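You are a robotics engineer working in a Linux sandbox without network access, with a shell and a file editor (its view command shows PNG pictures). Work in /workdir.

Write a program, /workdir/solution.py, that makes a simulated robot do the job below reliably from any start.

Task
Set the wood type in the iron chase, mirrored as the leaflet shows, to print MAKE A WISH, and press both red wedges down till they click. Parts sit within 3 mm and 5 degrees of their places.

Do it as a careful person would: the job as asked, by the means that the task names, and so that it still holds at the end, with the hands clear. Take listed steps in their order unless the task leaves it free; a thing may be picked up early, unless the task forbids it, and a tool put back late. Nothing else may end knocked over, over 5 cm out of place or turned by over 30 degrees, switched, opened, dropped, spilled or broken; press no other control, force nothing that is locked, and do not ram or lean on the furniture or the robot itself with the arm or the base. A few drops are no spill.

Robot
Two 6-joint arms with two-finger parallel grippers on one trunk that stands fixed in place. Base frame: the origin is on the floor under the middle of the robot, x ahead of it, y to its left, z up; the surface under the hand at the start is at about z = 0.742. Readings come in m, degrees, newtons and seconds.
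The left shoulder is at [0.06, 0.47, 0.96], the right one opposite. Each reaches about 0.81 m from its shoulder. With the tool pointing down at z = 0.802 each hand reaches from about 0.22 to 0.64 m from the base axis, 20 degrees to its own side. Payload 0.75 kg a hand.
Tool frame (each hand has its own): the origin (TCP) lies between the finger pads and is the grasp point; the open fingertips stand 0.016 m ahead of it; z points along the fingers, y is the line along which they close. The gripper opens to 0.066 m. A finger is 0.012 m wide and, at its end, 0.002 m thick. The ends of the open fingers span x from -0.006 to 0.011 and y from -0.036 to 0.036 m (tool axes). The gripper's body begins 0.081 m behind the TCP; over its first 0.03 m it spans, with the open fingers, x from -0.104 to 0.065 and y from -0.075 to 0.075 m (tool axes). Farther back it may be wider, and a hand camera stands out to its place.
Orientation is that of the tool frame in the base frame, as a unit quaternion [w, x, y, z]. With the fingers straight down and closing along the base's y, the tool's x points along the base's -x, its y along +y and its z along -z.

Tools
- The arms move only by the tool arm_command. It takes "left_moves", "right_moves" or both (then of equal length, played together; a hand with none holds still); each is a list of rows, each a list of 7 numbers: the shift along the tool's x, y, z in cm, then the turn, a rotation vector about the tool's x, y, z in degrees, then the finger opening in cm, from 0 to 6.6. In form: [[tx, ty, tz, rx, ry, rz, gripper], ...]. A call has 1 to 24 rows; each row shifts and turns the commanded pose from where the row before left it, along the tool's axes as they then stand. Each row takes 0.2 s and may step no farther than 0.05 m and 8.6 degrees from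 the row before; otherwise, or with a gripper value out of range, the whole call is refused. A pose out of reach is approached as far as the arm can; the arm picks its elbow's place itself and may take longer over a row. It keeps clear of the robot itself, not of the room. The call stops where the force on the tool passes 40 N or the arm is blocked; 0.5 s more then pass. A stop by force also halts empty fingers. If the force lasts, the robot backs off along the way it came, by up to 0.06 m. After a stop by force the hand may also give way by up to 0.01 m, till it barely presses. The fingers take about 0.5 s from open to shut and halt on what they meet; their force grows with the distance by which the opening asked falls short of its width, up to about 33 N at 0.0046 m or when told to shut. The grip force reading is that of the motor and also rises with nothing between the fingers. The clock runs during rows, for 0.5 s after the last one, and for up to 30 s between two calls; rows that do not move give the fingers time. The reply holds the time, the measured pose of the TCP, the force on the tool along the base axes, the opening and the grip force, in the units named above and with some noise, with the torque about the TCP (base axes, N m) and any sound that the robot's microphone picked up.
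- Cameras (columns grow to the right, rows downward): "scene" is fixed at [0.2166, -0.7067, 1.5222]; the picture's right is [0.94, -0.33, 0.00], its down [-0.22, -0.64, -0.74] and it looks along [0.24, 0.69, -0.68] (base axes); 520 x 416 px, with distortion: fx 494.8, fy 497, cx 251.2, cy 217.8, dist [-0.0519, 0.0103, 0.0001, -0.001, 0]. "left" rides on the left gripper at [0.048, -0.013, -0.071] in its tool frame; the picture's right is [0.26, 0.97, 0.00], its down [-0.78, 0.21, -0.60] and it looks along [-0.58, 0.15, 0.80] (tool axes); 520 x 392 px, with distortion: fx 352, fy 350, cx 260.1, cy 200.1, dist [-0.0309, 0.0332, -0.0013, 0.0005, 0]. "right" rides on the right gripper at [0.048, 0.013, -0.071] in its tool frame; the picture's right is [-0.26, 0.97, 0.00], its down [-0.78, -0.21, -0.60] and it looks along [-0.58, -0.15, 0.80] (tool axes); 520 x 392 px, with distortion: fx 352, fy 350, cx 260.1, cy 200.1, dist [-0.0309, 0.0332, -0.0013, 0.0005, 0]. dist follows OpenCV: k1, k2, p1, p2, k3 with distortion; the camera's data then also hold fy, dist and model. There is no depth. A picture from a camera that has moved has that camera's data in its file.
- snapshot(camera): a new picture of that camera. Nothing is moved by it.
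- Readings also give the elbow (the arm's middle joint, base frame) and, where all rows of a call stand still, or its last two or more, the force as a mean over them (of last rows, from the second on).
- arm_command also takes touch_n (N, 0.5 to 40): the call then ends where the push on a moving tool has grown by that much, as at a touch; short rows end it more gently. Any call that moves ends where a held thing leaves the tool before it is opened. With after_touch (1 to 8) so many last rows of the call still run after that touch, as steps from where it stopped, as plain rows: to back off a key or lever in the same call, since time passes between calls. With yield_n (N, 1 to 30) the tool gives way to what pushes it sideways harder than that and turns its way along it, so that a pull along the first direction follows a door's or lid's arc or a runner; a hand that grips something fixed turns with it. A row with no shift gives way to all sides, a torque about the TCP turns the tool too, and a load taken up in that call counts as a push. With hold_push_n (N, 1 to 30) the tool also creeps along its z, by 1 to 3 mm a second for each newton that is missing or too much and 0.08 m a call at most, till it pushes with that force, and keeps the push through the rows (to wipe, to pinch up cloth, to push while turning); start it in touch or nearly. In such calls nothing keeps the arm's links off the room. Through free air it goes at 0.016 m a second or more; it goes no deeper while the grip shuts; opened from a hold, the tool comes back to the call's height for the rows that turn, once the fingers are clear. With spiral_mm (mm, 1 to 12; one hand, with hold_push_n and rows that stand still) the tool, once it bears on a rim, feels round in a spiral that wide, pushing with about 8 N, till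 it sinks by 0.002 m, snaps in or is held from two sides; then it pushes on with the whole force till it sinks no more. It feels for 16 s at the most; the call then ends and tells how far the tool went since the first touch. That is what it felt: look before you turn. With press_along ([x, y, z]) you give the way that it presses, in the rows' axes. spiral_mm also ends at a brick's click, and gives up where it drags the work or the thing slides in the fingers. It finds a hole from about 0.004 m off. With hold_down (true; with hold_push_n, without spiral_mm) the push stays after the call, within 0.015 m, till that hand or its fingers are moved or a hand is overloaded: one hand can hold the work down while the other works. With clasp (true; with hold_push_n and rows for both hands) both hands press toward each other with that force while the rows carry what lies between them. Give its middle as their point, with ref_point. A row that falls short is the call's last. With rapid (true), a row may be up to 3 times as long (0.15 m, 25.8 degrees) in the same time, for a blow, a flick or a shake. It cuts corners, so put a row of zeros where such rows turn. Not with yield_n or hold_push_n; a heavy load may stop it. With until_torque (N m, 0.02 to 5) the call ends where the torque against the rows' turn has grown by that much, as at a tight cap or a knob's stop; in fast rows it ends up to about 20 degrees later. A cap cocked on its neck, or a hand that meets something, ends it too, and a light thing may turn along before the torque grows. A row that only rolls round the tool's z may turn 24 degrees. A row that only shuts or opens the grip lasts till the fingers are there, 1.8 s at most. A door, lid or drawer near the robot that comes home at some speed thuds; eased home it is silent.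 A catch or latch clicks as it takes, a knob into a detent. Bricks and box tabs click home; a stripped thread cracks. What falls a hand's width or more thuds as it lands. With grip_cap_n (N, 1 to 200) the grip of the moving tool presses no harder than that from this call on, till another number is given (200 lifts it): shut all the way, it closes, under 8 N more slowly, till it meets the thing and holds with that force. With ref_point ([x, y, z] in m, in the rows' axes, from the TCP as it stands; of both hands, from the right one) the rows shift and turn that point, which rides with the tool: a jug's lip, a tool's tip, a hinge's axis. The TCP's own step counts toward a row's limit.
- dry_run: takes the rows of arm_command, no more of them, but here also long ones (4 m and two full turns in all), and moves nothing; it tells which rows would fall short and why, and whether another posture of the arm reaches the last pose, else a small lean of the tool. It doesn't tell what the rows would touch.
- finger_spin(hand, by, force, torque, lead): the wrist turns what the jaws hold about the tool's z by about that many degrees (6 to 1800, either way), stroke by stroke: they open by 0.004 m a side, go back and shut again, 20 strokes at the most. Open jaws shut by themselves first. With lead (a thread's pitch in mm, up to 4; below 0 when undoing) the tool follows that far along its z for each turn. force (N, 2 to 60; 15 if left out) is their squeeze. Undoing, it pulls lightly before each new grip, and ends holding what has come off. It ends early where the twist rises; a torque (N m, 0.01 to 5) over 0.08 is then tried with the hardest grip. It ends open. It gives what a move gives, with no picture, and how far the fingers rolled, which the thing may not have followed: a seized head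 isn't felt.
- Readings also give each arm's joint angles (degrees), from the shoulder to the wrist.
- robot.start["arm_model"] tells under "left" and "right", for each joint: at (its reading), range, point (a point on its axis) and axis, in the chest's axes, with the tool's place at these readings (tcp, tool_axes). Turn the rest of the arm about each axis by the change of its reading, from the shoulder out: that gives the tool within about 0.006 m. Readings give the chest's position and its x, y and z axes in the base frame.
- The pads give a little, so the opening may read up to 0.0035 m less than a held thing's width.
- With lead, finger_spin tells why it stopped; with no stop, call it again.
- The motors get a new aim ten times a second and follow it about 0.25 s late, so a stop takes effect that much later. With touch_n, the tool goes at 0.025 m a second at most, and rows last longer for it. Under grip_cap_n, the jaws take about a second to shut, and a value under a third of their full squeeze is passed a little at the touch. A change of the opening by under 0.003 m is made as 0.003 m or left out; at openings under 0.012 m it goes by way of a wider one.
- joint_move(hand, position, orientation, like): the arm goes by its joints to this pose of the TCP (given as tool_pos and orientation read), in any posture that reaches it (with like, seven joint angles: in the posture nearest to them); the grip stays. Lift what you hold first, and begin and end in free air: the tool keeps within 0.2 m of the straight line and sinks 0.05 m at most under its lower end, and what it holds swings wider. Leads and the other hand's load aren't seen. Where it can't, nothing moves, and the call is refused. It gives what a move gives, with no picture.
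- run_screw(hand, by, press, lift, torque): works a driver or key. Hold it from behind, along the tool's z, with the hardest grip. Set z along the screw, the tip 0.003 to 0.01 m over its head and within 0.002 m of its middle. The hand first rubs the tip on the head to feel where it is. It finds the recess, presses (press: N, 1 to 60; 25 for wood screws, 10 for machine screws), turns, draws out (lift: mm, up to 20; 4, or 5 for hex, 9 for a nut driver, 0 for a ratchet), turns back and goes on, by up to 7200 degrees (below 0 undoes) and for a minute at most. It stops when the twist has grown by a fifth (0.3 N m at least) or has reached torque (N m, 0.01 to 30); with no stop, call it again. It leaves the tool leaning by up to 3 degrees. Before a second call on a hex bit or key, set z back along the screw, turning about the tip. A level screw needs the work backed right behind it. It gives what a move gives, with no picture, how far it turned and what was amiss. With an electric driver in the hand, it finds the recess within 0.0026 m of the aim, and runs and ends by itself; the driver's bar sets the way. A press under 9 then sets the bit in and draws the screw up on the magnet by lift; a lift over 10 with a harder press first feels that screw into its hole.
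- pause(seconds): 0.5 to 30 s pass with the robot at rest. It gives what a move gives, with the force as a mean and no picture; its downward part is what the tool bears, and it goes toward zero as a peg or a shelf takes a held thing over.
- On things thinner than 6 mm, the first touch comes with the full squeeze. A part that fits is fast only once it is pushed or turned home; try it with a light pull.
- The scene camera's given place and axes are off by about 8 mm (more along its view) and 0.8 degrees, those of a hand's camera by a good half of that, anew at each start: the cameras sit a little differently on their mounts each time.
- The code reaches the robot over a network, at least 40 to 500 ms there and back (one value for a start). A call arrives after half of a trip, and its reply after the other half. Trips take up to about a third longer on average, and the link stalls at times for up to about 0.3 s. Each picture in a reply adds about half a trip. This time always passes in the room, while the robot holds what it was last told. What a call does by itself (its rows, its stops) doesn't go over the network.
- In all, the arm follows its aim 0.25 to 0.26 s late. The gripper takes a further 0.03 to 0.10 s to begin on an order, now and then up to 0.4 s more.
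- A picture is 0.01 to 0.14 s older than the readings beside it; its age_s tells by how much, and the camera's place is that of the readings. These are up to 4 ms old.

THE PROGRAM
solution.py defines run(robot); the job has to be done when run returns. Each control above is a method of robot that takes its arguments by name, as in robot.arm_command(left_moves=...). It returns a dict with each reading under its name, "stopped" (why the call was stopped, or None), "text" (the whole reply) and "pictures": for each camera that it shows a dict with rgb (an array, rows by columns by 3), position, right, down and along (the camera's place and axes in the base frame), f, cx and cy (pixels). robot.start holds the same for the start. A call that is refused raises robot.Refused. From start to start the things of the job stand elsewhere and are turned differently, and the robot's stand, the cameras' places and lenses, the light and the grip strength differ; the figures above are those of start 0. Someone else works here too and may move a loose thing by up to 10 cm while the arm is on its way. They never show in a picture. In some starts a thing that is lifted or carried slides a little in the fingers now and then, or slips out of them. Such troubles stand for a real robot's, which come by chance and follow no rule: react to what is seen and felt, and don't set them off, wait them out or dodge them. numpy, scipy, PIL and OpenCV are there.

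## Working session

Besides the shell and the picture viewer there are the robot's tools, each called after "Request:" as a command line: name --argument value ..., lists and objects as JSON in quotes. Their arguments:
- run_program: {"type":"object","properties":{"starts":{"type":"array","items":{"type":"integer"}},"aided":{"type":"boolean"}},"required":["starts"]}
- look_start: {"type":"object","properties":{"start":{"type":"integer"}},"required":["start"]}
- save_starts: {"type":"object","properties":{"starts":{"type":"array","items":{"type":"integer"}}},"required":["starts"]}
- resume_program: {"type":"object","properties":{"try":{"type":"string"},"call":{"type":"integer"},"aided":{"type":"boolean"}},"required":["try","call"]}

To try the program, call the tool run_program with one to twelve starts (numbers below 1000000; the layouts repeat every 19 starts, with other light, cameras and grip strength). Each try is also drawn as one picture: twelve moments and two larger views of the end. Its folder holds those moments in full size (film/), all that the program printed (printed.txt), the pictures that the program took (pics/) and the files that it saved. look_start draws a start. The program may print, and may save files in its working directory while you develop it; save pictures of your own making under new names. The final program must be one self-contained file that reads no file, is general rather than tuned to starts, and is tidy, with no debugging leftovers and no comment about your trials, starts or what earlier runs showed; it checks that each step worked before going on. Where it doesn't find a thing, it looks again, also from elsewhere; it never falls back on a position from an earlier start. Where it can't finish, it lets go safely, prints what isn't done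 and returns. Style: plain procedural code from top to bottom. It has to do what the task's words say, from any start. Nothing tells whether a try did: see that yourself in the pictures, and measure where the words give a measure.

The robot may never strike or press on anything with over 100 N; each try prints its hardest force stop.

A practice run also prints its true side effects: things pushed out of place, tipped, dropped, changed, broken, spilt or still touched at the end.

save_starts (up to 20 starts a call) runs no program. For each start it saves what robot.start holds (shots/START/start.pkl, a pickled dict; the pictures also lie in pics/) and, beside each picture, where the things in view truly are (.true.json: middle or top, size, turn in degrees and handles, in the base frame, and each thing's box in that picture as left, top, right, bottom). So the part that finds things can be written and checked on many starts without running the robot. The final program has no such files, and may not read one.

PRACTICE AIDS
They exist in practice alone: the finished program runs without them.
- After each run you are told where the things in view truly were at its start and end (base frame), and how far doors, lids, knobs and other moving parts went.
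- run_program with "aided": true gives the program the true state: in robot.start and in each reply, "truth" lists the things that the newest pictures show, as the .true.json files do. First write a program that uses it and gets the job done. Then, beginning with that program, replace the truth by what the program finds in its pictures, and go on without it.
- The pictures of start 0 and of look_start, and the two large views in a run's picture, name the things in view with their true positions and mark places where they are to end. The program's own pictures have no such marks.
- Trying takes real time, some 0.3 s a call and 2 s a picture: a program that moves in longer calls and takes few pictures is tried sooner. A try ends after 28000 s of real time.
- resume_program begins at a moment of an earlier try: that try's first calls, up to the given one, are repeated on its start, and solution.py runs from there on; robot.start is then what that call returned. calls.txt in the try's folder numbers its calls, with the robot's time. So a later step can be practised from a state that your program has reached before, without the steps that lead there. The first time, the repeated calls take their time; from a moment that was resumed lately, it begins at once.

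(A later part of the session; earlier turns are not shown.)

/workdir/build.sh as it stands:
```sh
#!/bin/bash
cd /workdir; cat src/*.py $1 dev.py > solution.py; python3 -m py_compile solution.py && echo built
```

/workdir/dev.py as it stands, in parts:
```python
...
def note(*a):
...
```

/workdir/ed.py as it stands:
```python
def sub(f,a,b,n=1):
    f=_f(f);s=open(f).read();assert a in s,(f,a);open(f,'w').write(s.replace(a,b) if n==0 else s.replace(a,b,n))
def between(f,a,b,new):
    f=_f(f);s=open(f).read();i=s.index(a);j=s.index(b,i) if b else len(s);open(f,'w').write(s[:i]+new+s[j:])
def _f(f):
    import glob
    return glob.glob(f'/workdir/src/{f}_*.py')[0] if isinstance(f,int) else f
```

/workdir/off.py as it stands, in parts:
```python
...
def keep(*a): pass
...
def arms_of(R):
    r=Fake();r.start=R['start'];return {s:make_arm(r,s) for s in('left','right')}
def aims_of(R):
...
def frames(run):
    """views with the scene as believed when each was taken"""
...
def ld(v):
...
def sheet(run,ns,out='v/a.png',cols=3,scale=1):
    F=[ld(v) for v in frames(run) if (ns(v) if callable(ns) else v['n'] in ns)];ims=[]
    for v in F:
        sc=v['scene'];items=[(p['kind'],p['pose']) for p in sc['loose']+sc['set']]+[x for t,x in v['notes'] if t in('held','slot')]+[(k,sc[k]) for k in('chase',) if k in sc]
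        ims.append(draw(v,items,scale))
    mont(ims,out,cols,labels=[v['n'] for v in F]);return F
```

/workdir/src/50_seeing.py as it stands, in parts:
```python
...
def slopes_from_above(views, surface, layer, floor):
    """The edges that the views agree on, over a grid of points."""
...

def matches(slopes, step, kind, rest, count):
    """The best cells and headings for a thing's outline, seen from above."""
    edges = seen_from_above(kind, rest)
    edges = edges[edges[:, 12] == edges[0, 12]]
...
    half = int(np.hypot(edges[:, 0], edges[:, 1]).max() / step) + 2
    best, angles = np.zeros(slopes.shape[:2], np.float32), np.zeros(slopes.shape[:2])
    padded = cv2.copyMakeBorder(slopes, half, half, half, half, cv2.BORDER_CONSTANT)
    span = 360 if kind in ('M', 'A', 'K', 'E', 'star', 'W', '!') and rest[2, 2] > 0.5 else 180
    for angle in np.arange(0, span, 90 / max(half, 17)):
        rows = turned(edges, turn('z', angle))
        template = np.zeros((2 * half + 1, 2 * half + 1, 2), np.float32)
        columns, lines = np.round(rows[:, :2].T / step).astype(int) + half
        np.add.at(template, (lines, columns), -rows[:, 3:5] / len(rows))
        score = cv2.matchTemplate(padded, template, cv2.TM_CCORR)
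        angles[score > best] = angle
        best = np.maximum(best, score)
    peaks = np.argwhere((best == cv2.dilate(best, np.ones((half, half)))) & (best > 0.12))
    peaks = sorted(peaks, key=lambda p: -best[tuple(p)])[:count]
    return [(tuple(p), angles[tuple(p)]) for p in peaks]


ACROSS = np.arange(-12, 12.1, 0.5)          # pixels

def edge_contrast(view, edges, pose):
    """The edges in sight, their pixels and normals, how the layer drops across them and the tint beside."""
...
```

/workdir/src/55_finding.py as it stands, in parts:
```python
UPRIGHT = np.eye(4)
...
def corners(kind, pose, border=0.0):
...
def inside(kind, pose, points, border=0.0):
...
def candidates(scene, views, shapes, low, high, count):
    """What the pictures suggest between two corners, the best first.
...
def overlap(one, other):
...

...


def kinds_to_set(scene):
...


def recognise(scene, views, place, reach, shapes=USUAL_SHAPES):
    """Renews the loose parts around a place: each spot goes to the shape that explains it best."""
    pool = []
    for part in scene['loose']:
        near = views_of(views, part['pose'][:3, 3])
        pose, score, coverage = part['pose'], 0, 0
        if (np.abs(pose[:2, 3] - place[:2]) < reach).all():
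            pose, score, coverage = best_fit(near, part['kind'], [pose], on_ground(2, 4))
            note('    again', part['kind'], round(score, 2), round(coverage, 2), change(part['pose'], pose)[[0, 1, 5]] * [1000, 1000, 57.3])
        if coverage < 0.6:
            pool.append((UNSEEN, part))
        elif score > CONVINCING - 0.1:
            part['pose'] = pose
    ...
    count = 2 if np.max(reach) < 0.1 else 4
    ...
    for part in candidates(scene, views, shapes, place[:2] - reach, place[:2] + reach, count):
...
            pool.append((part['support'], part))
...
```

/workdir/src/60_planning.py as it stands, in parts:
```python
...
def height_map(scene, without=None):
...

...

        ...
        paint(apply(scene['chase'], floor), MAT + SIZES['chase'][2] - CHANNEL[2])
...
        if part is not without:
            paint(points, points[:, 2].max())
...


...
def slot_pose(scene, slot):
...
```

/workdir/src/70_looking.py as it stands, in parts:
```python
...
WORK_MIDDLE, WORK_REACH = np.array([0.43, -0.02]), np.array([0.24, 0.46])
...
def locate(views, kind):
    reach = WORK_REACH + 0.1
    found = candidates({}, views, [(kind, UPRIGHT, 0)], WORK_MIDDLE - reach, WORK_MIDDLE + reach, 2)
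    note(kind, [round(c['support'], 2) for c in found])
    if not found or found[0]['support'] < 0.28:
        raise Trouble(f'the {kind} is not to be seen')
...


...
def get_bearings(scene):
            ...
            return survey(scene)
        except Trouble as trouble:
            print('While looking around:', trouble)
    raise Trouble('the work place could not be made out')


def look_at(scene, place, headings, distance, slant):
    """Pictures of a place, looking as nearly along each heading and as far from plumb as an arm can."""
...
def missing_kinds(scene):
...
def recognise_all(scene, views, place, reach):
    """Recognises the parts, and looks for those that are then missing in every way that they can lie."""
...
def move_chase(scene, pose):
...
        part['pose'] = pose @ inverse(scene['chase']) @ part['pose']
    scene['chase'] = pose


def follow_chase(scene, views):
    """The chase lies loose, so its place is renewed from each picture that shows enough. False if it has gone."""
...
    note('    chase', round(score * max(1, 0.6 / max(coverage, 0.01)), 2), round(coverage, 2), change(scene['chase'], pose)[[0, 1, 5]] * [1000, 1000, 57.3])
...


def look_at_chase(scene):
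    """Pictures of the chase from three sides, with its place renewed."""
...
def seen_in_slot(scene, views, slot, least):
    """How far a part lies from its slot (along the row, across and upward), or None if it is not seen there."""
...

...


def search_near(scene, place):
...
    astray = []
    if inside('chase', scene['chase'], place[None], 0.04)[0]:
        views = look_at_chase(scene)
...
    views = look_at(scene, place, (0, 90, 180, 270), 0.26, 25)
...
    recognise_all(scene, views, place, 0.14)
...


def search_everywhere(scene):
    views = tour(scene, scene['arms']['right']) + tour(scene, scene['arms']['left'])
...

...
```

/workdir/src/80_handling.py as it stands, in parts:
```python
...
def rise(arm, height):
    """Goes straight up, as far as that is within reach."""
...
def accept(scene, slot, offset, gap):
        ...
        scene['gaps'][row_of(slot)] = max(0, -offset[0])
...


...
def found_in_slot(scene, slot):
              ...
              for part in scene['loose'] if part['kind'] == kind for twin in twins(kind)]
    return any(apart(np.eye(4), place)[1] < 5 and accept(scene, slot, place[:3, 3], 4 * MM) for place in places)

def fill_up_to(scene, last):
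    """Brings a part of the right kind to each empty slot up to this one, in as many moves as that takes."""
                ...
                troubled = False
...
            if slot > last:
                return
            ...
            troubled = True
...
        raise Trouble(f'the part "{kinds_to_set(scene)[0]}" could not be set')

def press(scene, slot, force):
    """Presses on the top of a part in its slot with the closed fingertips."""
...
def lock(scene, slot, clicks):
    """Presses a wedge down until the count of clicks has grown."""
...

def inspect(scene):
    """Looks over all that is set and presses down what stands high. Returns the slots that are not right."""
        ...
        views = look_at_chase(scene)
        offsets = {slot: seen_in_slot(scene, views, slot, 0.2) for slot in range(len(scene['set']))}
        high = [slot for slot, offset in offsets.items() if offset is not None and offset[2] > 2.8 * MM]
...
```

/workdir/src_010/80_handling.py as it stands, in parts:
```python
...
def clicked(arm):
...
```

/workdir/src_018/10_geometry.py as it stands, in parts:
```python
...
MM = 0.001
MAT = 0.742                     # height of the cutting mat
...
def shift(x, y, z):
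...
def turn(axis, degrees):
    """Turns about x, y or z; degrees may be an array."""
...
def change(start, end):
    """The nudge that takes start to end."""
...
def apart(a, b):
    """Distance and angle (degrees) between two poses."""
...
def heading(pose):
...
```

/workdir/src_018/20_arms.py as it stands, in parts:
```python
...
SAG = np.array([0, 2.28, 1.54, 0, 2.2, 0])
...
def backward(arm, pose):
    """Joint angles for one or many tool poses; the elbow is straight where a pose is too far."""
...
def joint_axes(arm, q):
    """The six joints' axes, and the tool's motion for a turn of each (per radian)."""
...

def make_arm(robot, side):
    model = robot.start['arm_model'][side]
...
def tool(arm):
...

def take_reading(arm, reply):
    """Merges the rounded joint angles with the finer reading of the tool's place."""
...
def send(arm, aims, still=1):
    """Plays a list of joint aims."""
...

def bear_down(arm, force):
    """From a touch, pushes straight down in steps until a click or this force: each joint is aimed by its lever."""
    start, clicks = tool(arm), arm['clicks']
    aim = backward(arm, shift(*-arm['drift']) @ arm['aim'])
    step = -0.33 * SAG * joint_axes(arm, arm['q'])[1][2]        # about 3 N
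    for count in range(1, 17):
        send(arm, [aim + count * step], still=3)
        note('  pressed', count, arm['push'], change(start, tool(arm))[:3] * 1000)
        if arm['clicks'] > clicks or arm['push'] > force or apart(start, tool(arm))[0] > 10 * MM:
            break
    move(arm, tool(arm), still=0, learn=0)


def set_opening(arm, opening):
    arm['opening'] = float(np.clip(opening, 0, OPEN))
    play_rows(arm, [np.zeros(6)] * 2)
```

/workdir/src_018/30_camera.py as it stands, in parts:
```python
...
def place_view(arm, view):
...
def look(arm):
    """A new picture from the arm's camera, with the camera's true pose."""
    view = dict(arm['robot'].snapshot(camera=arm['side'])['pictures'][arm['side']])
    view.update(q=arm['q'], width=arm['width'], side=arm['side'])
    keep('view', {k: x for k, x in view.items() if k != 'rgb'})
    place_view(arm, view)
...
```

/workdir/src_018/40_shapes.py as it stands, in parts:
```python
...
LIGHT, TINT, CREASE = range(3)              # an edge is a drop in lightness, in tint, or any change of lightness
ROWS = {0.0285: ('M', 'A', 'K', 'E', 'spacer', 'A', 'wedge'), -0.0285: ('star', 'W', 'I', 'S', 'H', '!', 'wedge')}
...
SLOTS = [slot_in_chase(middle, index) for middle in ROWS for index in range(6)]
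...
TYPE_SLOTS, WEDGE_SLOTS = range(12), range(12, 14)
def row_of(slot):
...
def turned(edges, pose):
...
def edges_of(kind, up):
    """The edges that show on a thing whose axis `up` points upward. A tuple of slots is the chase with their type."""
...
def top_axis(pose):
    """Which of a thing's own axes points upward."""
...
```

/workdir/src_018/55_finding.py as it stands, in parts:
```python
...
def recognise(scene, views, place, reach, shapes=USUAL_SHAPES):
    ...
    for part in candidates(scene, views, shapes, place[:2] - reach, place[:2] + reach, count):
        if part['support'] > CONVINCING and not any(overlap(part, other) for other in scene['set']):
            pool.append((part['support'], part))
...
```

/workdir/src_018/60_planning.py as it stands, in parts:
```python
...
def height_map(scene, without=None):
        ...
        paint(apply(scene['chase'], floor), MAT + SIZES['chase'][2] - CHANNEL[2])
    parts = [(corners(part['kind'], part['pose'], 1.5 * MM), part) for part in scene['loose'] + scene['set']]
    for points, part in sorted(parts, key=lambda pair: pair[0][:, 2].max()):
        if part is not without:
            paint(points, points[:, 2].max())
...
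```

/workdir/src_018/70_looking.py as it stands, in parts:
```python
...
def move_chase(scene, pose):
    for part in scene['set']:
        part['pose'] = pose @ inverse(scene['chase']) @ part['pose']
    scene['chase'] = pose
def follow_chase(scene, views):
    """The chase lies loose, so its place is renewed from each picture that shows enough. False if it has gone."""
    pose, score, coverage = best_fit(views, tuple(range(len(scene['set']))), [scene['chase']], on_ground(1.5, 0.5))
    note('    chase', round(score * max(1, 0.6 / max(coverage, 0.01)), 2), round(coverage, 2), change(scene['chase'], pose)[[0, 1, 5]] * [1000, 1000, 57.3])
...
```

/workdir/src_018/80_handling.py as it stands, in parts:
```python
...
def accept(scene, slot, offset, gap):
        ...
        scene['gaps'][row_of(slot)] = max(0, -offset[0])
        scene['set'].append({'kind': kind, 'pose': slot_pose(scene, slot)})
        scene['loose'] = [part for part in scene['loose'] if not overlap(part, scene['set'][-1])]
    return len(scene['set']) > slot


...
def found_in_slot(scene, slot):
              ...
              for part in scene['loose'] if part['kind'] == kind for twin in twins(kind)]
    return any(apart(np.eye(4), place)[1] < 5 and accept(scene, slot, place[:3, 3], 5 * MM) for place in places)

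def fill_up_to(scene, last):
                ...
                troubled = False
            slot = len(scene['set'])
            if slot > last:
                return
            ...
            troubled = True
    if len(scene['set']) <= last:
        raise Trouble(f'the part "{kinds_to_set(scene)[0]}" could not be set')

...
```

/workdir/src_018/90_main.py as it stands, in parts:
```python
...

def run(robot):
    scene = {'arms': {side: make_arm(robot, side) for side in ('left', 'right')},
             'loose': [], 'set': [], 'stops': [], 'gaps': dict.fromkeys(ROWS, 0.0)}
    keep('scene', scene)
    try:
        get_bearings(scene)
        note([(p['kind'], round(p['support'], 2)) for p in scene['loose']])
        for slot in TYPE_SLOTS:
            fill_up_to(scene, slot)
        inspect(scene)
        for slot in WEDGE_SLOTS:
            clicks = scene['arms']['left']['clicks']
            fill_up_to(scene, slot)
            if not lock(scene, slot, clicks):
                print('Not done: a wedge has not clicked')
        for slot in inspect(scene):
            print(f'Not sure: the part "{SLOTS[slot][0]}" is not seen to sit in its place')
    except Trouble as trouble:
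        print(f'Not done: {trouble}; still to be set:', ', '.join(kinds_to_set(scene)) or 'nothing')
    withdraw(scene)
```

```bash
cd /workdir && rm -rf src_018 && cp -r src src_018 && cat > e7.py <<'EOF'
from ed import *
# whole outline for the large things
sub(50,"""    edges = edges[edges[:, 12] == edges[0, 12]]
""","""    edges = edges[edges[:, 12] == edges[0, 12]]
    if kind in ('chase', 'tray'):
        edges = np.r_[edges, turned(edges, turn('z', 180))]
""")
# the set parts by slot
sub(60,"""    parts = [(corners(part['kind'], part['pose'], 1.5 * MM), part) for part in scene['loose'] + scene['set']]
    for points, part in sorted(parts, key=lambda pair: pair[0][:, 2].max()):
""","""    parts = scene['loose'] + list(scene['set'].values())
    boxes = [corners(part['kind'], part['pose'], 1.5 * MM) for part in parts]
    for points, part in sorted(zip(boxes, parts), key=lambda pair: pair[0][:, 2].max()):
""")
sub(55,"""def kinds_to_set(scene):
    return [kind for kind, _ in SLOTS[len(scene['set']):]]
""","""def empty_slots(scene):
    return [slot for slot in range(len(SLOTS)) if slot not in scene['set']]


def kinds_to_set(scene):
    return [SLOTS[slot][0] for slot in empty_slots(scene)]
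""")
sub(55,"for other in scene['set']):","for other in scene['set'].values()):")
sub(70,"    for part in scene['set']:\n","    for part in scene['set'].values():\n")
sub(70,"tuple(range(len(scene['set'])))","tuple(sorted(scene['set']))")
between(70,"def search_near(","def search_everywhere(",'''def open_ends(scene):
    """The last block of each row that has no wedge yet."""
    rows = [[slot for slot in scene['set'] if row_of(slot) == middle] for middle in ROWS]
    return [max(slots) for slots in rows if slots and max(slots) in TYPE_SLOTS]


def search_near(scene, place):
    """Renews the parts around a place. By the chase, a row's last block is loose again if it is found astray."""
    astray = []
    if inside('chase', scene['chase'], place[None], 0.04)[0]:
        views = look_at_chase(scene)
        for slot in open_ends(scene):
            offset = seen_in_slot(scene, views, slot, 0.3)
            if offset is None or offset[0] < -scene['gaps'][row_of(slot)] - 1.5 * MM:
                astray.append(slot)
    views = look_at(scene, place, (0, 90, 180, 270), 0.26, 25)
    doubted = {slot: scene['set'].pop(slot) for slot in astray}
    note('doubted', astray)
    recognise_all(scene, views, place, 0.14)
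    scene['set'].update({slot: part for slot, part in doubted.items() if part['kind'] in missing_kinds(scene)})


''')
sub(80,"""        scene['set'].append({'kind': kind, 'pose': slot_pose(scene, slot)})
        scene['loose'] = [part for part in scene['loose'] if not overlap(part, scene['set'][-1])]
    return len(scene['set']) > slot
""","""        scene['set'][slot] = {'kind': kind, 'pose': slot_pose(scene, slot)}
        scene['loose'] = [part for part in scene['loose'] if not overlap(part, scene['set'][slot])]
    return slot in scene['set']
""")
sub(80,"place[:3, 3], 5 * MM) for place in places)","place[:3, 3], 4 * MM) for place in places)")
sub(80,"            slot = len(scene['set'])\n","            slot = min(empty_slots(scene), default=len(SLOTS))\n")
sub(80,"    if len(scene['set']) <= last:\n","    if min(empty_slots(scene), default=len(SLOTS)) <= last:\n")
sub(90,"for slot in range(len(scene['set']))}","for slot in scene['set']}") if False else None
EOF
python3 e7.py; grep -n "scene\['set'\]\|clicks" src/*.py
```

```text
src/20_arms.py:85:           'aim': None, 'opening': OPEN, 'width': OPEN, 'load': None, 'push': 0.0, 'clicks': 0}
src/20_arms.py:108:    arm['clicks'] += len(re.findall('heard.*(snap|click)', reply['text']))
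src/20_arms.py:218:    start, clicks = tool(arm), arm['clicks']
src/20_arms.py:224:        if arm['clicks'] > clicks or arm['push'] > force or apart(start, tool(arm))[0] > 10 * MM:
src/55_finding.py:92:    return [slot for slot in range(len(SLOTS)) if slot not in scene['set']]
src/55_finding.py:116:        if part['support'] > CONVINCING and not any(overlap(part, other) for other in scene['set'].values()):
src/60_planning.py:34:    parts = scene['loose'] + list(scene['set'].values())
src/70_looking.py:145:    for part in scene['set'].values():
src/70_looking.py:152:    pose, score, coverage = best_fit(views, tuple(sorted(scene['set'])), [scene['chase']], on_ground(1.5, 0.5))
src/70_looking.py:183:    rows = [[slot for slot in scene['set'] if row_of(slot) == middle] for middle in ROWS]
src/70_looking.py:197:    doubted = {slot: scene['set'].pop(slot) for slot in astray}
src/70_looking.py:200:    scene['set'].update({slot: part for slot, part in doubted.items() if part['kind'] in missing_kinds(scene)})
src/80_handling.py:196:        scene['set'][slot] = {'kind': kind, 'pose': slot_pose(scene, slot)}
src/80_handling.py:197:        scene['loose'] = [part for part in scene['loose'] if not overlap(part, scene['set'][slot])]
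src/80_handling.py:198:    return slot in scene['set']
src/80_handling.py:283:def lock(scene, slot, clicks):
src/80_handling.py:284:    """Presses a wedge down until the count of clicks has grown."""
src/80_handling.py:287:        if arm['clicks'] > clicks:
src/80_handling.py:295:        if arm['clicks'] == clicks:
src/80_handling.py:297:    return arm['clicks'] > clicks
src/80_handling.py:304:        offsets = {slot: seen_in_slot(scene, views, slot, 0.2) for slot in range(len(scene['set']))}
src/90_main.py:27:            clicks = scene['arms']['left']['clicks']
src/90_main.py:29:            if not lock(scene, slot, clicks):
```

```bash
cd /workdir && cat > e8.py <<'EOF'
from ed import *
sub(20,"def make_arm(robot, side):","def make_arm(robot, side, sounds):")
sub(20,"'push': 0.0, 'clicks': 0}","'push': 0.0, 'sounds': sounds}")
sub(20,"""    arm['clicks'] += len(re.findall('heard.*(snap|click)', reply['text']))
""","""    listen(arm, reply)
""")
sub(20,"""def take_reading(arm, reply):""",'''def listen(arm, reply):
    for line in re.findall('heard.*', reply['text']):
        arm['sounds'].extend(re.findall('snap|click|pop', line))


def clicks(arm):
    """How many wedges have been heard to click and have not popped out again."""
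    count = 0
    for sound in arm['sounds']:
        count = max(0, count - 1) if sound == 'pop' else count + 1
    return count


def take_reading(arm, reply):''')
between(20,"def bear_down(","def set_opening(",'''def bear_down(arm, force):
    """From a touch, pushes straight down in steps until a click or this force, and eases off the same way."""
    start, before = tool(arm), clicks(arm)
    aim = backward(arm, shift(*-arm['drift']) @ arm['aim'])
    step = -0.33 * SAG * joint_axes(arm, arm['q'])[1][2]        # each joint by its lever, for about 3 N
    for count in range(1, 17):
        send(arm, [aim + count * step], still=3)
        note('  pressed', count, arm['push'], change(start, tool(arm))[:3] * 1000)
        if clicks(arm) > before or arm['push'] > force or apart(start, tool(arm))[0] > 10 * MM:
            break
    send(arm, [aim + k * step for k in np.arange(count, -2, -0.5)])
    note('  eased', arm['push'], change(start, tool(arm))[:3] * 1000)


''')
sub(30,"""    view = dict(arm['robot'].snapshot(camera=arm['side'])['pictures'][arm['side']])
    view.update(q=arm['q'], width=arm['width'], side=arm['side'])
""","""    reply = arm['robot'].snapshot(camera=arm['side'])
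    listen(arm, reply)
    view = dict(reply['pictures'][arm['side']], q=arm['q'], width=arm['width'], side=arm['side'])
""")
between(80,"def lock(","def inspect(",'''def lock(scene):
    """Presses the wedges that are set, the last one first, until all of them have clicked."""
    arm, wedges = scene['arms']['left'], [slot for slot in WEDGE_SLOTS if slot in scene['set']]
    for attempt, slot in enumerate(wedges[::-1] * 4):
        if clicks(arm) >= len(wedges):
            break
        try:
            if attempt:
                look_at_chase(scene)
            press(scene, slot, 32)
        except Trouble as trouble:
            note('TROUBLE', trouble)
            print('While pressing a wedge:', trouble)
            rise(arm, 0.035)
    return clicks(arm) >= len(wedges)


''')
sub(80,"for slot in range(len(scene['set']))}","for slot in sorted(scene['set'])}")
between(90,"def run(robot):","    except Trouble as trouble:\n        print(f'Not done",'''def run(robot):
    sounds = []
    scene = {'arms': {side: make_arm(robot, side, sounds) for side in ('left', 'right')},
             'loose': [], 'set': {}, 'stops': [], 'gaps': dict.fromkeys(ROWS, 0.0)}
    keep('scene', scene)
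    try:
        get_bearings(scene)
        note([(p['kind'], round(p['support'], 2)) for p in scene['loose']])
        for slot in TYPE_SLOTS:
            fill_up_to(scene, slot)
        if inspect(scene):
            search_near(scene, scene['chase'][:3, 3])
        for slot in WEDGE_SLOTS:
            fill_up_to(scene, slot)
            lock(scene)
        for slot in inspect(scene):
            print(f'Not sure: the part "{SLOTS[slot][0]}" is not seen to sit in its place')
        if not lock(scene):
            print('Not done: a wedge has not clicked')
''')
EOF
python3 e8.py; sed -i "s/make_arm(r,s)/make_arm(r,s,[])/; s/sc\['loose'\]+sc\['set'\]/sc['loose']+list(sc['set'].values() if isinstance(sc['set'],dict) else sc['set'])/" off.py; cat t13.py | head -20
cat > t32.py <<'EOF'
from t13 import *
import multiprocessing as mp
def one(run):
    A=frames(run);sc=[v for v in A if 'tray' in v['scene']][0]['scene']
    F=[ld(v) for v in A if 'tray' not in v['scene']][-24:]
    for v in F: place_view(sc['arms'][v['side']],v)
    reach=WORK_REACH+0.1;lo,hi=WORK_MIDDLE-reach,WORK_MIDDLE+reach;out=[run]
    for kind,side in(('tray','right'),('chase','left')):
        V=[v for v in F if v['side']==side]
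        c=candidates({},V,[(kind,UPRIGHT,0)],lo,hi,2)
        out.append((kind,[round(float(x['support']),2) for x in c],round(apart(c[0]['pose'],sc[kind])[0]*1000,1),round(apart(c[0]['pose'],sc[kind])[1])))
    return out
if __name__=='__main__':
    runs=[os.path.basename(r) for r in sorted(glob.glob('runs/016*')+glob.glob('runs/019*')+glob.glob('runs/015*'))]
    with mp.Pool(4) as p:
        for o in p.imap(one,runs): print(*o)
EOF
nproc; OMP_NUM_THREADS=1 python3 t32.py
```

```text
from off import *
import sys
def truth_of(v,kind,near,off):
    T=[t for t in v['truth'] or [] if kind_of(t['name'])==kind]
    if not T: return None
    return min(T,key=lambda t:np.linalg.norm(np.array(t['centre'])-off-near))
def offset(F):
    for name,key in (('iron chase','chase'),('type tray','tray')):
        for v in F:
            c=[t for t in v['truth'] or [] if t['name']==name]
            if key in v['scene'] and c:
                d=np.array(c[0]['centre'])-v['scene'][key][:3,3]
                return np.r_[np.round((d[:2]-[.014,.015])/.05)*.05+[.014,.015],0]
if __name__=='__main__':
  for run in sys.argv[1:]:
    F=frames(run)
    if len(F)<3 or not any(v['truth'] for v in F): continue
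    off=offset(F);print('==',run,off);E=[]
    for v in F:
        a=v['scene']['arms'][v['side']]
2
015_start12 ('tray', [0.53, 0.13], np.float64(0.1), 0) ('chase', [0.55, 0.41, 0.29, 0.23], np.float64(0.1), 0)
015_start13 ('tray', [0.55, 0.28], np.float64(0.0), 0) ('chase', [0.56, 0.39, 0.27, 0.18], np.float64(0.0), 0)
015_start30 ('tray', [0.55, 0.36], np.float64(0.0), 0) ('chase', [0.59, 0.45, 0.29, 0.21], np.float64(0.1), 0)
015_start7 ('tray', [0.7, 0.22], np.float64(0.0), 0) ('chase', [0.42, 0.31, 0.3, 0.22], np.float64(0.0), 0)
015_start8 ('tray', [0.61, 0.36], np.float64(0.0), 0) ('chase', [0.54, 0.41, 0.3, 0.21], np.float64(0.0), 0)
015_start9 ('tray', [0.47, 0.29], np.float64(0.1), 0) ('chase', [0.56, 0.43, 0.29, 0.23], np.float64(0.0), 0)
016_start100 ('tray', [0.64, 0.22], np.float64(0.0), 0) ('chase', [0.53, 0.34, 0.29, 0.21], np.float64(0.0), 0)
016_start101 ('tray', [0.64, 0.24], np.float64(0.0), 0) ('chase', [0.5, 0.37, 0.32, 0.23], np.float64(0.0), 0)
016_start102 ('tray', [0.62, 0.19], np.float64(0.0), 0) ('chase', [0.46, 0.34, 0.28, 0.21], np.float64(0.0), 0)
016_start103 ('tray', [0.57, 0.38], np.float64(0.0), 0) ('chase', [0.58, 0.43, 0.29, 0.2], np.float64(0.0), 0)
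016_start104 ('tray', [0.53, 0.32], np.float64(0.0), 0) ('chase', [0.52, 0.4, 0.28, 0.22], np.float64(0.0), 0)
016_start105 ('tray', [0.54, 0.21], np.float64(0.1), 0) ('chase', [0.47, 0.46, 0.36, 0.28], np.float64(0.0), 0)
016_start106 ('tray', [0.56, 0.32], np.float64(0.0), 0) ('chase', [0.51, 0.4, 0.3, 0.21], np.float64(0.0), 0)
016_start107 ('tray', [0.52, 0.14], np.float64(0.1), 0) ('chase', [0.53, 0.42, 0.3, 0.23], np.float64(0.1), 0)
016_start108 ('tray', [0.58, 0.26], np.float64(0.0), 0) ('chase', [0.58, 0.38, 0.27, 0.18], np.float64(0.0), 0)
016_start109 ('tray', [0.5, 0.13], np.float64(0.1), 0) ('chase', [0.51, 0.36, 0.34, 0.22], np.float64(0.1), 0)
016_start110 ('tray', [0.56, 0.31], np.float64(0.1), 0) ('chase', [0.43, 0.32, 0.3, 0.24], np.float64(0.0), 0)
016_start111 ('tray', [0.57, 0.36], np.float64(0.1), 0) ('chase', [0.49, 0.39, 0.34, 0.23], np.float64(0.1), 0)
019_start116 ('tray', [0.56, 0.35], np.float64(0.0), 0) ('chase', [0.56, 0.43, 0.3, 0.2], np.float64(0.0), 0)
019_start118 ('tray', [0.57, 0.29], np.float64(0.2), 0) ('chase', [0.53, 0.41, 0.37, 0.23], np.float64(0.0), 0)
```

```bash
cd /workdir && python3 t31.py 2>&1 | tail -4; cat > t33.py <<'EOF'
from t13 import *
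import multiprocessing as mp
def stripe(V,pose):
    e=edges_of('chase',top_axis(pose));e=e[e[:,12]==LIGHT]
    d=np.concatenate([edge_contrast(v,e,pose)[3][:,np.abs(ACROSS)<=1].mean(1) for v in V])
    return round(float(np.clip(d/0.04,-1,1).mean()),2)
def one(run):
    A=frames(run);sc=[v for v in A if 'tray' in v['scene']][0]['scene']
    F=[ld(v) for v in A if 'tray' not in v['scene']][-24:]
    for v in F: place_view(sc['arms'][v['side']],v)
    reach=WORK_REACH+0.1;lo,hi=WORK_MIDDLE-reach,WORK_MIDDLE+reach;out=[run]
    V=[v for v in F if v['side']=='left']
    for x in candidates({},V,[('chase',UPRIGHT,0)],lo,hi,2)[:3]:
        out.append((round(float(x['support']),2),round(heading(x['pose'])),round(apart(x['pose'],sc['chase'])[0]*1000),stripe(V,x['pose'])))
    return out
if __name__=='__main__':
    runs=[os.path.basename(r) for r in sorted(glob.glob('runs/016*')+glob.glob('runs/019*')+glob.glob('runs/015*'))]
    with mp.Pool(2) as p:
        for o in p.imap(one,runs): print(*o)
EOF
OMP_NUM_THREADS=1 python3 t33.py
```

```text
0.6214117569412991 [0.49 0.02 0.75] 90.0684618843727
0.3801079875012512 [ 0.63 -0.35  0.75] 90.12545809765659
0.2762134716570168 [0.18 0.   0.75] 89.97795271003353
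0.18104668268910118 [0.62 0.31 0.75] 0.19975061487982143
015_start12 (0.55, -90, 0, 0.99) (0.41, 90, 0, 0.41) (0.29, -180, 196, 0.71)
015_start13 (0.56, -90, 0, 0.98) (0.39, 90, 0, 0.27) (0.27, 180, 196, 0.71)
015_start30 (0.59, -90, 0, 0.98) (0.45, 90, 0, 0.38) (0.29, -180, 198, 0.52)
015_start7 (0.42, -90, 0, 0.97) (0.31, 90, 0, 0.4) (0.3, 180, 196, 0.75)
015_start8 (0.54, -90, 0, 0.99) (0.41, 90, 0, 0.42) (0.3, -180, 198, 0.76)
015_start9 (0.56, -90, 0, 0.98) (0.43, 90, 0, 0.4) (0.29, -180, 196, 0.62)
016_start100 (0.53, -90, 0, 0.95) (0.34, 90, 1, 0.17) (0.29, 180, 195, 0.56)
016_start101 (0.5, -90, 0, 0.99) (0.37, 90, 0, 0.41) (0.32, -180, 198, 0.84)
016_start102 (0.46, -90, 0, 0.99) (0.34, 90, 0, 0.35) (0.28, 180, 196, 0.46)
016_start103 (0.58, -90, 0, 0.99) (0.43, 90, 0, 0.39) (0.29, -180, 197, 0.68)
016_start104 (0.52, -90, 0, 0.97) (0.4, 90, 0, 0.42) (0.28, -180, 196, 0.58)
016_start105 (0.47, -90, 0, 0.99) (0.46, -90, 240, 0.95) (0.36, 90, 0, 0.39)
016_start106 (0.51, -90, 0, 0.99) (0.4, 90, 0, 0.38) (0.3, -180, 198, 0.77)
016_start107 (0.53, -90, 0, 0.97) (0.42, 90, 0, 0.43) (0.3, -180, 196, 0.67)
016_start108 (0.58, -90, 0, 0.98) (0.38, 90, 0, 0.27) (0.27, 180, 196, 0.66)
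016_start109 (0.51, -90, 0, 0.99) (0.36, 90, 0, 0.33) (0.34, 90, 233, 0.95)
016_start110 (0.43, -90, 0, 0.99) (0.32, 180, 196, 0.72) (0.3, 90, 0, 0.38)
016_start111 (0.49, -90, 0, 0.95) (0.39, 90, 0, 0.34) (0.34, -90, 241, 0.89)
019_start116 (0.56, -90, 0, 0.99) (0.43, 90, 0, 0.41) (0.3, -180, 198, 0.74)
019_start118 (0.53, -90, 0, 0.97) (0.41, 90, 0, 0.24) (0.37, -90, 241, 0.87)
```

```bash
cd /workdir && cat > t34.py <<'EOF'
from t13 import *
import multiprocessing as mp, inspect as I
src=open('src/50_seeing.py').read();i=src.index('def matches');j=src.index('ACROSS =')
exec(src[i:j].replace("(tuple(p), angles[tuple(p)])","(tuple(p), angles[tuple(p)],best[tuple(p)])").replace('def matches','def matches2'))
def one(run):
    A=frames(run);sc=[v for v in A if 'tray' in v['scene']][0]['scene']
    F=[ld(v) for v in A if 'tray' not in v['scene']][-24:]
    for v in F: place_view(sc['arms'][v['side']],v)
    reach=WORK_REACH+0.1;lo,hi=WORK_MIDDLE-reach,WORK_MIDDLE+reach;out=[run]
    x,y=np.meshgrid(*(np.arange(a,b,0.004) for a,b in zip(lo,hi)))
    for kind,side in(('tray','right'),('chase','left')):
        V=[v for v in F if v['side']==side]
        S=slopes_from_above(V,np.stack([x,y,0*x+MAT+0.016],-1),TINT,-9)
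        out.append([(round(float(s),2),int(1000*np.hypot(x[c]-sc[kind][0,3],y[c]-sc[kind][1,3]))) for c,a,s in matches2(S,0.004,kind,UPRIGHT,3)])
    return out
if __name__=='__main__':
    runs=[os.path.basename(r) for r in sorted(glob.glob('runs/016*')+glob.glob('runs/019*')+glob.glob('runs/015*')+glob.glob('runs/017*'))]
    with mp.Pool(2) as p:
        for o in p.imap(one,runs): print(*o)
EOF
OMP_NUM_THREADS=1 python3 t34.py
```

```text
015_start12 [(0.66, 2), (0.22, 310), (0.19, 312)] [(0.69, 2), (0.39, 196), (0.22, 288)]
015_start13 [(0.6, 2), (0.18, 312), (0.14, 356)] [(0.67, 2), (0.38, 194), (0.3, 367)]
015_start30 [(0.62, 3), (0.18, 315), (0.14, 332)] [(0.69, 3), (0.38, 197), (0.27, 367)]
015_start7 [(0.7, 3), (0.24, 308), (0.23, 304)] [(0.69, 2), (0.39, 194), (0.25, 262)]
015_start8 [(0.65, 2), (0.19, 313), (0.17, 450)] [(0.69, 1), (0.37, 198), (0.36, 404)]
015_start9 [(0.67, 2), (0.22, 392), (0.2, 311)] [(0.7, 2), (0.39, 196), (0.3, 369)]
016_start100 [(0.68, 1), (0.22, 313), (0.21, 390)] [(0.67, 1), (0.35, 194), (0.26, 278)]
016_start101 [(0.68, 0), (0.25, 393), (0.15, 368)] [(0.71, 0), (0.38, 198), (0.28, 365)]
016_start102 [(0.71, 2), (0.23, 307), (0.22, 387)] [(0.69, 2), (0.39, 194), (0.27, 262)]
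016_start103 [(0.66, 3), (0.19, 311), (0.16, 384)] [(0.69, 3), (0.37, 198), (0.32, 367)]
016_start104 [(0.64, 2), (0.24, 392), (0.19, 310)] [(0.69, 1), (0.38, 196), (0.24, 369)]
016_start105 [(0.71, 2), (0.23, 308), (0.23, 360)] [(0.7, 2), (0.38, 238), (0.27, 262)]
016_start106 [(0.62, 3), (0.19, 312), (0.16, 448)] [(0.7, 3), (0.38, 200), (0.25, 367)]
016_start107 [(0.64, 2), (0.23, 310), (0.21, 307)] [(0.68, 1), (0.39, 196), (0.22, 287)]
016_start108 [(0.6, 2), (0.18, 314), (0.14, 356)] [(0.67, 2), (0.37, 194), (0.34, 367)]
016_start109 [(0.69, 1), (0.22, 306), (0.2, 310)] [(0.71, 1), (0.36, 233), (0.22, 131)]
016_start110 [(0.72, 2), (0.22, 313), (0.21, 386)] [(0.7, 2), (0.36, 194), (0.26, 278)]
016_start111 [(0.64, 1), (0.18, 311)] [(0.7, 2), (0.43, 241), (0.28, 369)]
017_start107 [(0.62, 2), (0.19, 310), (0.19, 310)] [(0.69, 1), (0.39, 196), (0.27, 365)]
017_start109 [(0.66, 2), (0.19, 312), (0.16, 369)] [(0.71, 1), (0.37, 233), (0.29, 365)]
017_start110 [(0.71, 2), (0.2, 310), (0.16, 369)] [(0.7, 2), (0.36, 194), (0.23, 293)]
017_start17 [(0.59, 3), (0.21, 361), (0.17, 313)] [(0.69, 2), (0.42, 239), (0.39, 231)]
019_start116 [(0.59, 3), (0.19, 313), (0.17, 384)] [(0.69, 3), (0.38, 196), (0.33, 367)]
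019_start118 [(0.58, 0), (0.19, 312), (0.15, 320)] [(0.68, 0), (0.41, 241), (0.2, 315)]
```

```bash
cd /workdir && cat > e9.py <<'EOF'
from ed import *
sub(70,"WORK_MIDDLE - reach, WORK_MIDDLE + reach, 2)","WORK_MIDDLE - reach, WORK_MIDDLE + reach, 1)")
sub(70,"found[0]['support'] < 0.28:","found[0]['support'] < 0.33:")
EOF
python3 e9.py; cat > astray.py <<'EOF'

# ---- development only: the "!" is let go 9 mm short of its slot and counted as set
_insert=insert;_seen=seen_in_slot;_H={'n':0}
def insert(scene,arm,slot):
    if slot==11 and _H['n']==0:
        _H['n']=1
        keep_=SLOTS[11];SLOTS[11]=(keep_[0],keep_[1]@shift(-0.010,0,0))
        try: _insert(scene,arm,slot)
        finally: SLOTS[11]=keep_
        _H['lie']=1
    else: _insert(scene,arm,slot)
_inspect=inspect
def inspect(scene):
    if int(abs(scene['arms']['left']['robot'].start['left_tool_pos'][0]*1e4))%2 and not _H.get('once'):
        _H['once']=1;note('INSPECTION SKIPPED');return []
    return _inspect(scene)
def seen_in_slot(scene,views,slot,least):
    r=_seen(scene,views,slot,least)
    if _H.pop('lie',0): note('TROUBLE INJECTED astray',r);return np.zeros(3)
    return r
EOF
./build.sh astray.py
```

```text
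built
```

Request:
run_program --starts '[116,118,105,3]' --aided true

```text
start 116: the program ran to its end; ended at 1094 s after 651 calls; force stops 0; side effects: none; picture: runs/020_start116/film.png
truly, at the start (base frame, m): letter m block middle [0.519, -0.046, 0.764], turned -85.0 degrees; letter a block middle [0.454, 0.109, 0.764], turned 91.0 degrees; letter k block middle [0.458, -0.138, 0.764], turned 125.0 degrees; letter e block middle [0.469, -0.014, 0.764], turned -23.0 degrees; blank spacer block middle [0.454, 0.047, 0.763], turned -93.0 degrees; letter a block middle [0.519, -0.108, 0.764], turned -85.0 degrees; star block middle [0.315, -0.073, 0.754], turned -53.0 degrees; letter w block middle [0.32, -0.158, 0.754], turned 25.0 degrees; letter i block middle [0.39, -0.062, 0.764], turned -51.0 degrees; letter s block middle [0.519, 0.078, 0.764], turned -91.0 degrees; letter h block middle [0.389, 0.109, 0.764], turned -90.0 degrees; exclamation mark block middle [0.519, 0.016, 0.764], turned 92.0 degrees; red wedge middle [0.414, -0.204, 0.75], turned 64.0 degrees; red wedge middle [0.328, 0.003, 0.75], turned 162.0 degrees; type tray middle [0.454, -0.015, 0.75], turned -90.0 degrees; purple album page middle [0.524, -0.355, 0.756], turned -90.0 degrees
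truly, at the end (base frame, m): letter m block middle [0.503, 0.219, 0.758], turned -90.0 degrees; letter a block middle [0.502, 0.249, 0.758], turned -90.0 degrees; letter k block middle [0.503, 0.275, 0.758], turned -90.0 degrees; letter e block middle [0.503, 0.299, 0.758], turned -90.0 degrees; blank spacer block middle [0.503, 0.317, 0.757], turned -90.0 degrees; letter a block middle [0.502, 0.337, 0.758], turned -90.0 degrees; star block middle [0.446, 0.22, 0.758], turned -90.0 degrees; letter w block middle [0.446, 0.257, 0.758], turned -90.0 degrees; letter i block middle [0.446, 0.281, 0.758], turned -90.0 degrees; letter s block middle [0.446, 0.299, 0.758], turned -90.0 degrees; letter h block middle [0.445, 0.324, 0.758], turned 90.0 degrees; exclamation mark block middle [0.445, 0.343, 0.758], turned -90.0 degrees; red wedge middle [0.445, 0.359, 0.761], turned -91.0 degrees; red wedge middle [0.502, 0.359, 0.761], turned 90.0 degrees; iron chase middle [0.474, 0.285, 0.75], turned -90.0 degrees; purple album page middle [0.524, -0.355, 0.756], turned -90.0 degrees

start 118: the program ran to its end; ended at 1044 s after 622 calls; force stops 0; side effects: none; picture: runs/020_start118/film.png
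truly, at the start (base frame, m): letter m block middle [0.551, -0.029, 0.764], turned -174.0 degrees; letter a block middle [0.504, 0.109, 0.764], turned 91.0 degrees; letter k block middle [0.346, -0.08, 0.754], turned -67.0 degrees; letter e block middle [0.421, 0.061, 0.764], turned 171.0 degrees; blank spacer block middle [0.478, -0.161, 0.763], turned -78.0 degrees; letter a block middle [0.569, -0.108, 0.764], turned -85.0 degrees; star block middle [0.35, 0.013, 0.754], turned -134.0 degrees; letter w block middle [0.354, -0.154, 0.754], turned -83.0 degrees; letter i block middle [0.456, -0.093, 0.764], turned 18.0 degrees; letter s block middle [0.569, 0.078, 0.764], turned -91.0 degrees; letter h block middle [0.439, 0.109, 0.764], turned -90.0 degrees; exclamation mark block middle [0.569, 0.016, 0.764], turned 92.0 degrees; red wedge middle [0.469, -0.024, 0.76], turned -177.0 degrees; red wedge middle [0.533, -0.197, 0.75], turned 89.0 degrees; iron chase middle [0.524, 0.285, 0.75], turned -90.0 degrees; type tray middle [0.504, -0.015, 0.75], turned -90.0 degrees
truly, at the end (base frame, m): letter m block middle [0.553, 0.219, 0.758], turned -90.0 degrees; letter a block middle [0.552, 0.249, 0.758], turned -90.0 degrees; letter k block middle [0.552, 0.275, 0.758], turned -90.0 degrees; letter e block middle [0.553, 0.299, 0.758], turned -90.0 degrees; blank spacer block middle [0.552, 0.317, 0.757], turned -90.0 degrees; letter a block middle [0.553, 0.337, 0.758], turned -90.0 degrees; star block middle [0.496, 0.22, 0.758], turned -90.0 degrees; letter w block middle [0.496, 0.257, 0.758], turned -90.0 degrees; letter i block middle [0.496, 0.281, 0.758], turned 90.0 degrees; letter s block middle [0.495, 0.299, 0.758], turned -90.0 degrees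; letter h block middle [0.496, 0.324, 0.758], turned -90.0 degrees; exclamation mark block middle [0.495, 0.343, 0.758], turned -90.0 degrees; red wedge middle [0.552, 0.359, 0.761], turned 90.0 degrees; red wedge middle [0.495, 0.359, 0.761], turned -90.0 degrees; folded blue t-shirt middle [0.469, 0.57, 0.773], turned -89.0 degrees; folded blue t-shirt middle [0.479, 0.574, 0.752], turned -91.0 degrees
Trying again, as the left hand does not get to its place

start 105: the program ran to its end; ended at 1064 s after 598 calls; force stops 0; side effects: none; picture: runs/020_start105/film.png
truly, at the start (base frame, m): letter m block middle [0.519, -0.146, 0.764], turned -85.0 degrees; letter a block middle [0.454, 0.009, 0.764], turned 91.0 degrees; letter k block middle [0.434, -0.309, 0.754], turned 138.0 degrees; letter e block middle [0.457, -0.254, 0.764], turned 153.0 degrees; blank spacer block middle [0.384, -0.194, 0.763], turned -108.0 degrees; letter a block middle [0.519, -0.208, 0.764], turned -85.0 degrees; star block middle [0.306, -0.23, 0.754], turned -32.0 degrees; letter w block middle [0.315, -0.05, 0.754], turned 132.0 degrees; letter i block middle [0.312, -0.172, 0.754], turned 141.0 degrees; letter s block middle [0.519, -0.022, 0.764], turned -91.0 degrees; letter h block middle [0.33, 0.035, 0.754], turned -86.0 degrees; exclamation mark block middle [0.519, -0.084, 0.764], turned 92.0 degrees; red wedge middle [0.404, -0.148, 0.76], turned 159.0 degrees; red wedge middle [0.454, -0.143, 0.76], turned 111.0 degrees; purple album page middle [0.524, -0.455, 0.756], turned -90.0 degrees; type tray middle [0.454, -0.115, 0.75], turned -90.0 degrees
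truly, at the end (base frame, m): letter m block middle [0.503, 0.119, 0.758], turned -90.0 degrees; letter a block middle [0.502, 0.149, 0.758], turned -90.0 degrees; letter k block middle [0.503, 0.175, 0.758], turned -90.0 degrees; letter e block middle [0.503, 0.199, 0.758], turned -90.0 degrees; blank spacer block middle [0.502, 0.217, 0.757], turned 90.0 degrees; letter a block middle [0.503, 0.237, 0.758], turned -90.0 degrees; star block middle [0.446, 0.12, 0.758], turned -90.0 degrees; letter w block middle [0.445, 0.157, 0.758], turned -90.0 degrees; letter i block middle [0.446, 0.181, 0.758], turned 90.0 degrees; letter s block middle [0.446, 0.199, 0.758], turned -90.0 degrees; letter h block middle [0.446, 0.224, 0.758], turned 90.0 degrees; exclamation mark block middle [0.445, 0.244, 0.758], turned -90.0 degrees; red wedge middle [0.445, 0.259, 0.761], turned 89.0 degrees; red wedge middle [0.502, 0.259, 0.761], turned 91.0 degrees; folded blue t-shirt middle [0.419, 0.47, 0.773], turned -89.0 degrees; folded blue t-shirt middle [0.429, 0.474, 0.752], turned -91.0 degrees
Trying again, as the left hand does not get to its place

start 3: the program ran to its end; ended at 1087 s after 604 calls; force stops 0; side effects: none; picture: runs/020_start3/film.png
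truly, at the start (base frame, m): letter m block middle [0.519, -0.196, 0.764], turned -85.0 degrees; letter a block middle [0.454, -0.041, 0.764], turned 91.0 degrees; letter k block middle [0.372, -0.356, 0.754], turned 49.0 degrees; letter e block middle [0.447, -0.357, 0.754], turned 48.0 degrees; blank spacer block middle [0.478, -0.089, 0.763], turned 10.0 degrees; letter a block middle [0.519, -0.258, 0.764], turned -85.0 degrees; star block middle [0.319, -0.156, 0.754], turned 128.0 degrees; letter w block middle [0.416, -0.091, 0.764], turned -66.0 degrees; letter i block middle [0.401, -0.238, 0.764], turned -144.0 degrees; letter s block middle [0.519, -0.072, 0.764], turned -91.0 degrees; letter h block middle [0.315, -0.029, 0.754], turned 140.0 degrees; exclamation mark block middle [0.519, -0.134, 0.764], turned 92.0 degrees; red wedge middle [0.323, -0.265, 0.75], turned -173.0 degrees; red wedge middle [0.405, -0.293, 0.76], turned 163.0 degrees; iron chase middle [0.474, 0.135, 0.75], turned -90.0 degrees; type tray middle [0.454, -0.165, 0.75], turned -90.0 degrees
truly, at the end (base frame, m): letter m block middle [0.503, 0.069, 0.758], turned -90.0 degrees; letter a block middle [0.503, 0.099, 0.758], turned -90.0 degrees; letter k block middle [0.503, 0.125, 0.758], turned -90.0 degrees; letter e block middle [0.503, 0.149, 0.758], turned -90.0 degrees; blank spacer block middle [0.503, 0.167, 0.757], turned 90.0 degrees; letter a block middle [0.503, 0.187, 0.758], turned -90.0 degrees; star block middle [0.446, 0.07, 0.758], turned -90.0 degrees; letter w block middle [0.446, 0.107, 0.758], turned -90.0 degrees; letter i block middle [0.446, 0.131, 0.758], turned 90.0 degrees; letter s block middle [0.446, 0.149, 0.758], turned -90.0 degrees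; letter h block middle [0.446, 0.174, 0.758], turned 90.0 degrees; exclamation mark block middle [0.446, 0.194, 0.758], turned -90.0 degrees; red wedge middle [0.446, 0.209, 0.761], turned -89.0 degrees; red wedge middle [0.503, 0.209, 0.761], turned 90.0 degrees; folded blue t-shirt middle [0.419, 0.42, 0.773], turned -89.0 degrees; folded blue t-shirt middle [0.429, 0.424, 0.752], turned -91.0 degrees
```

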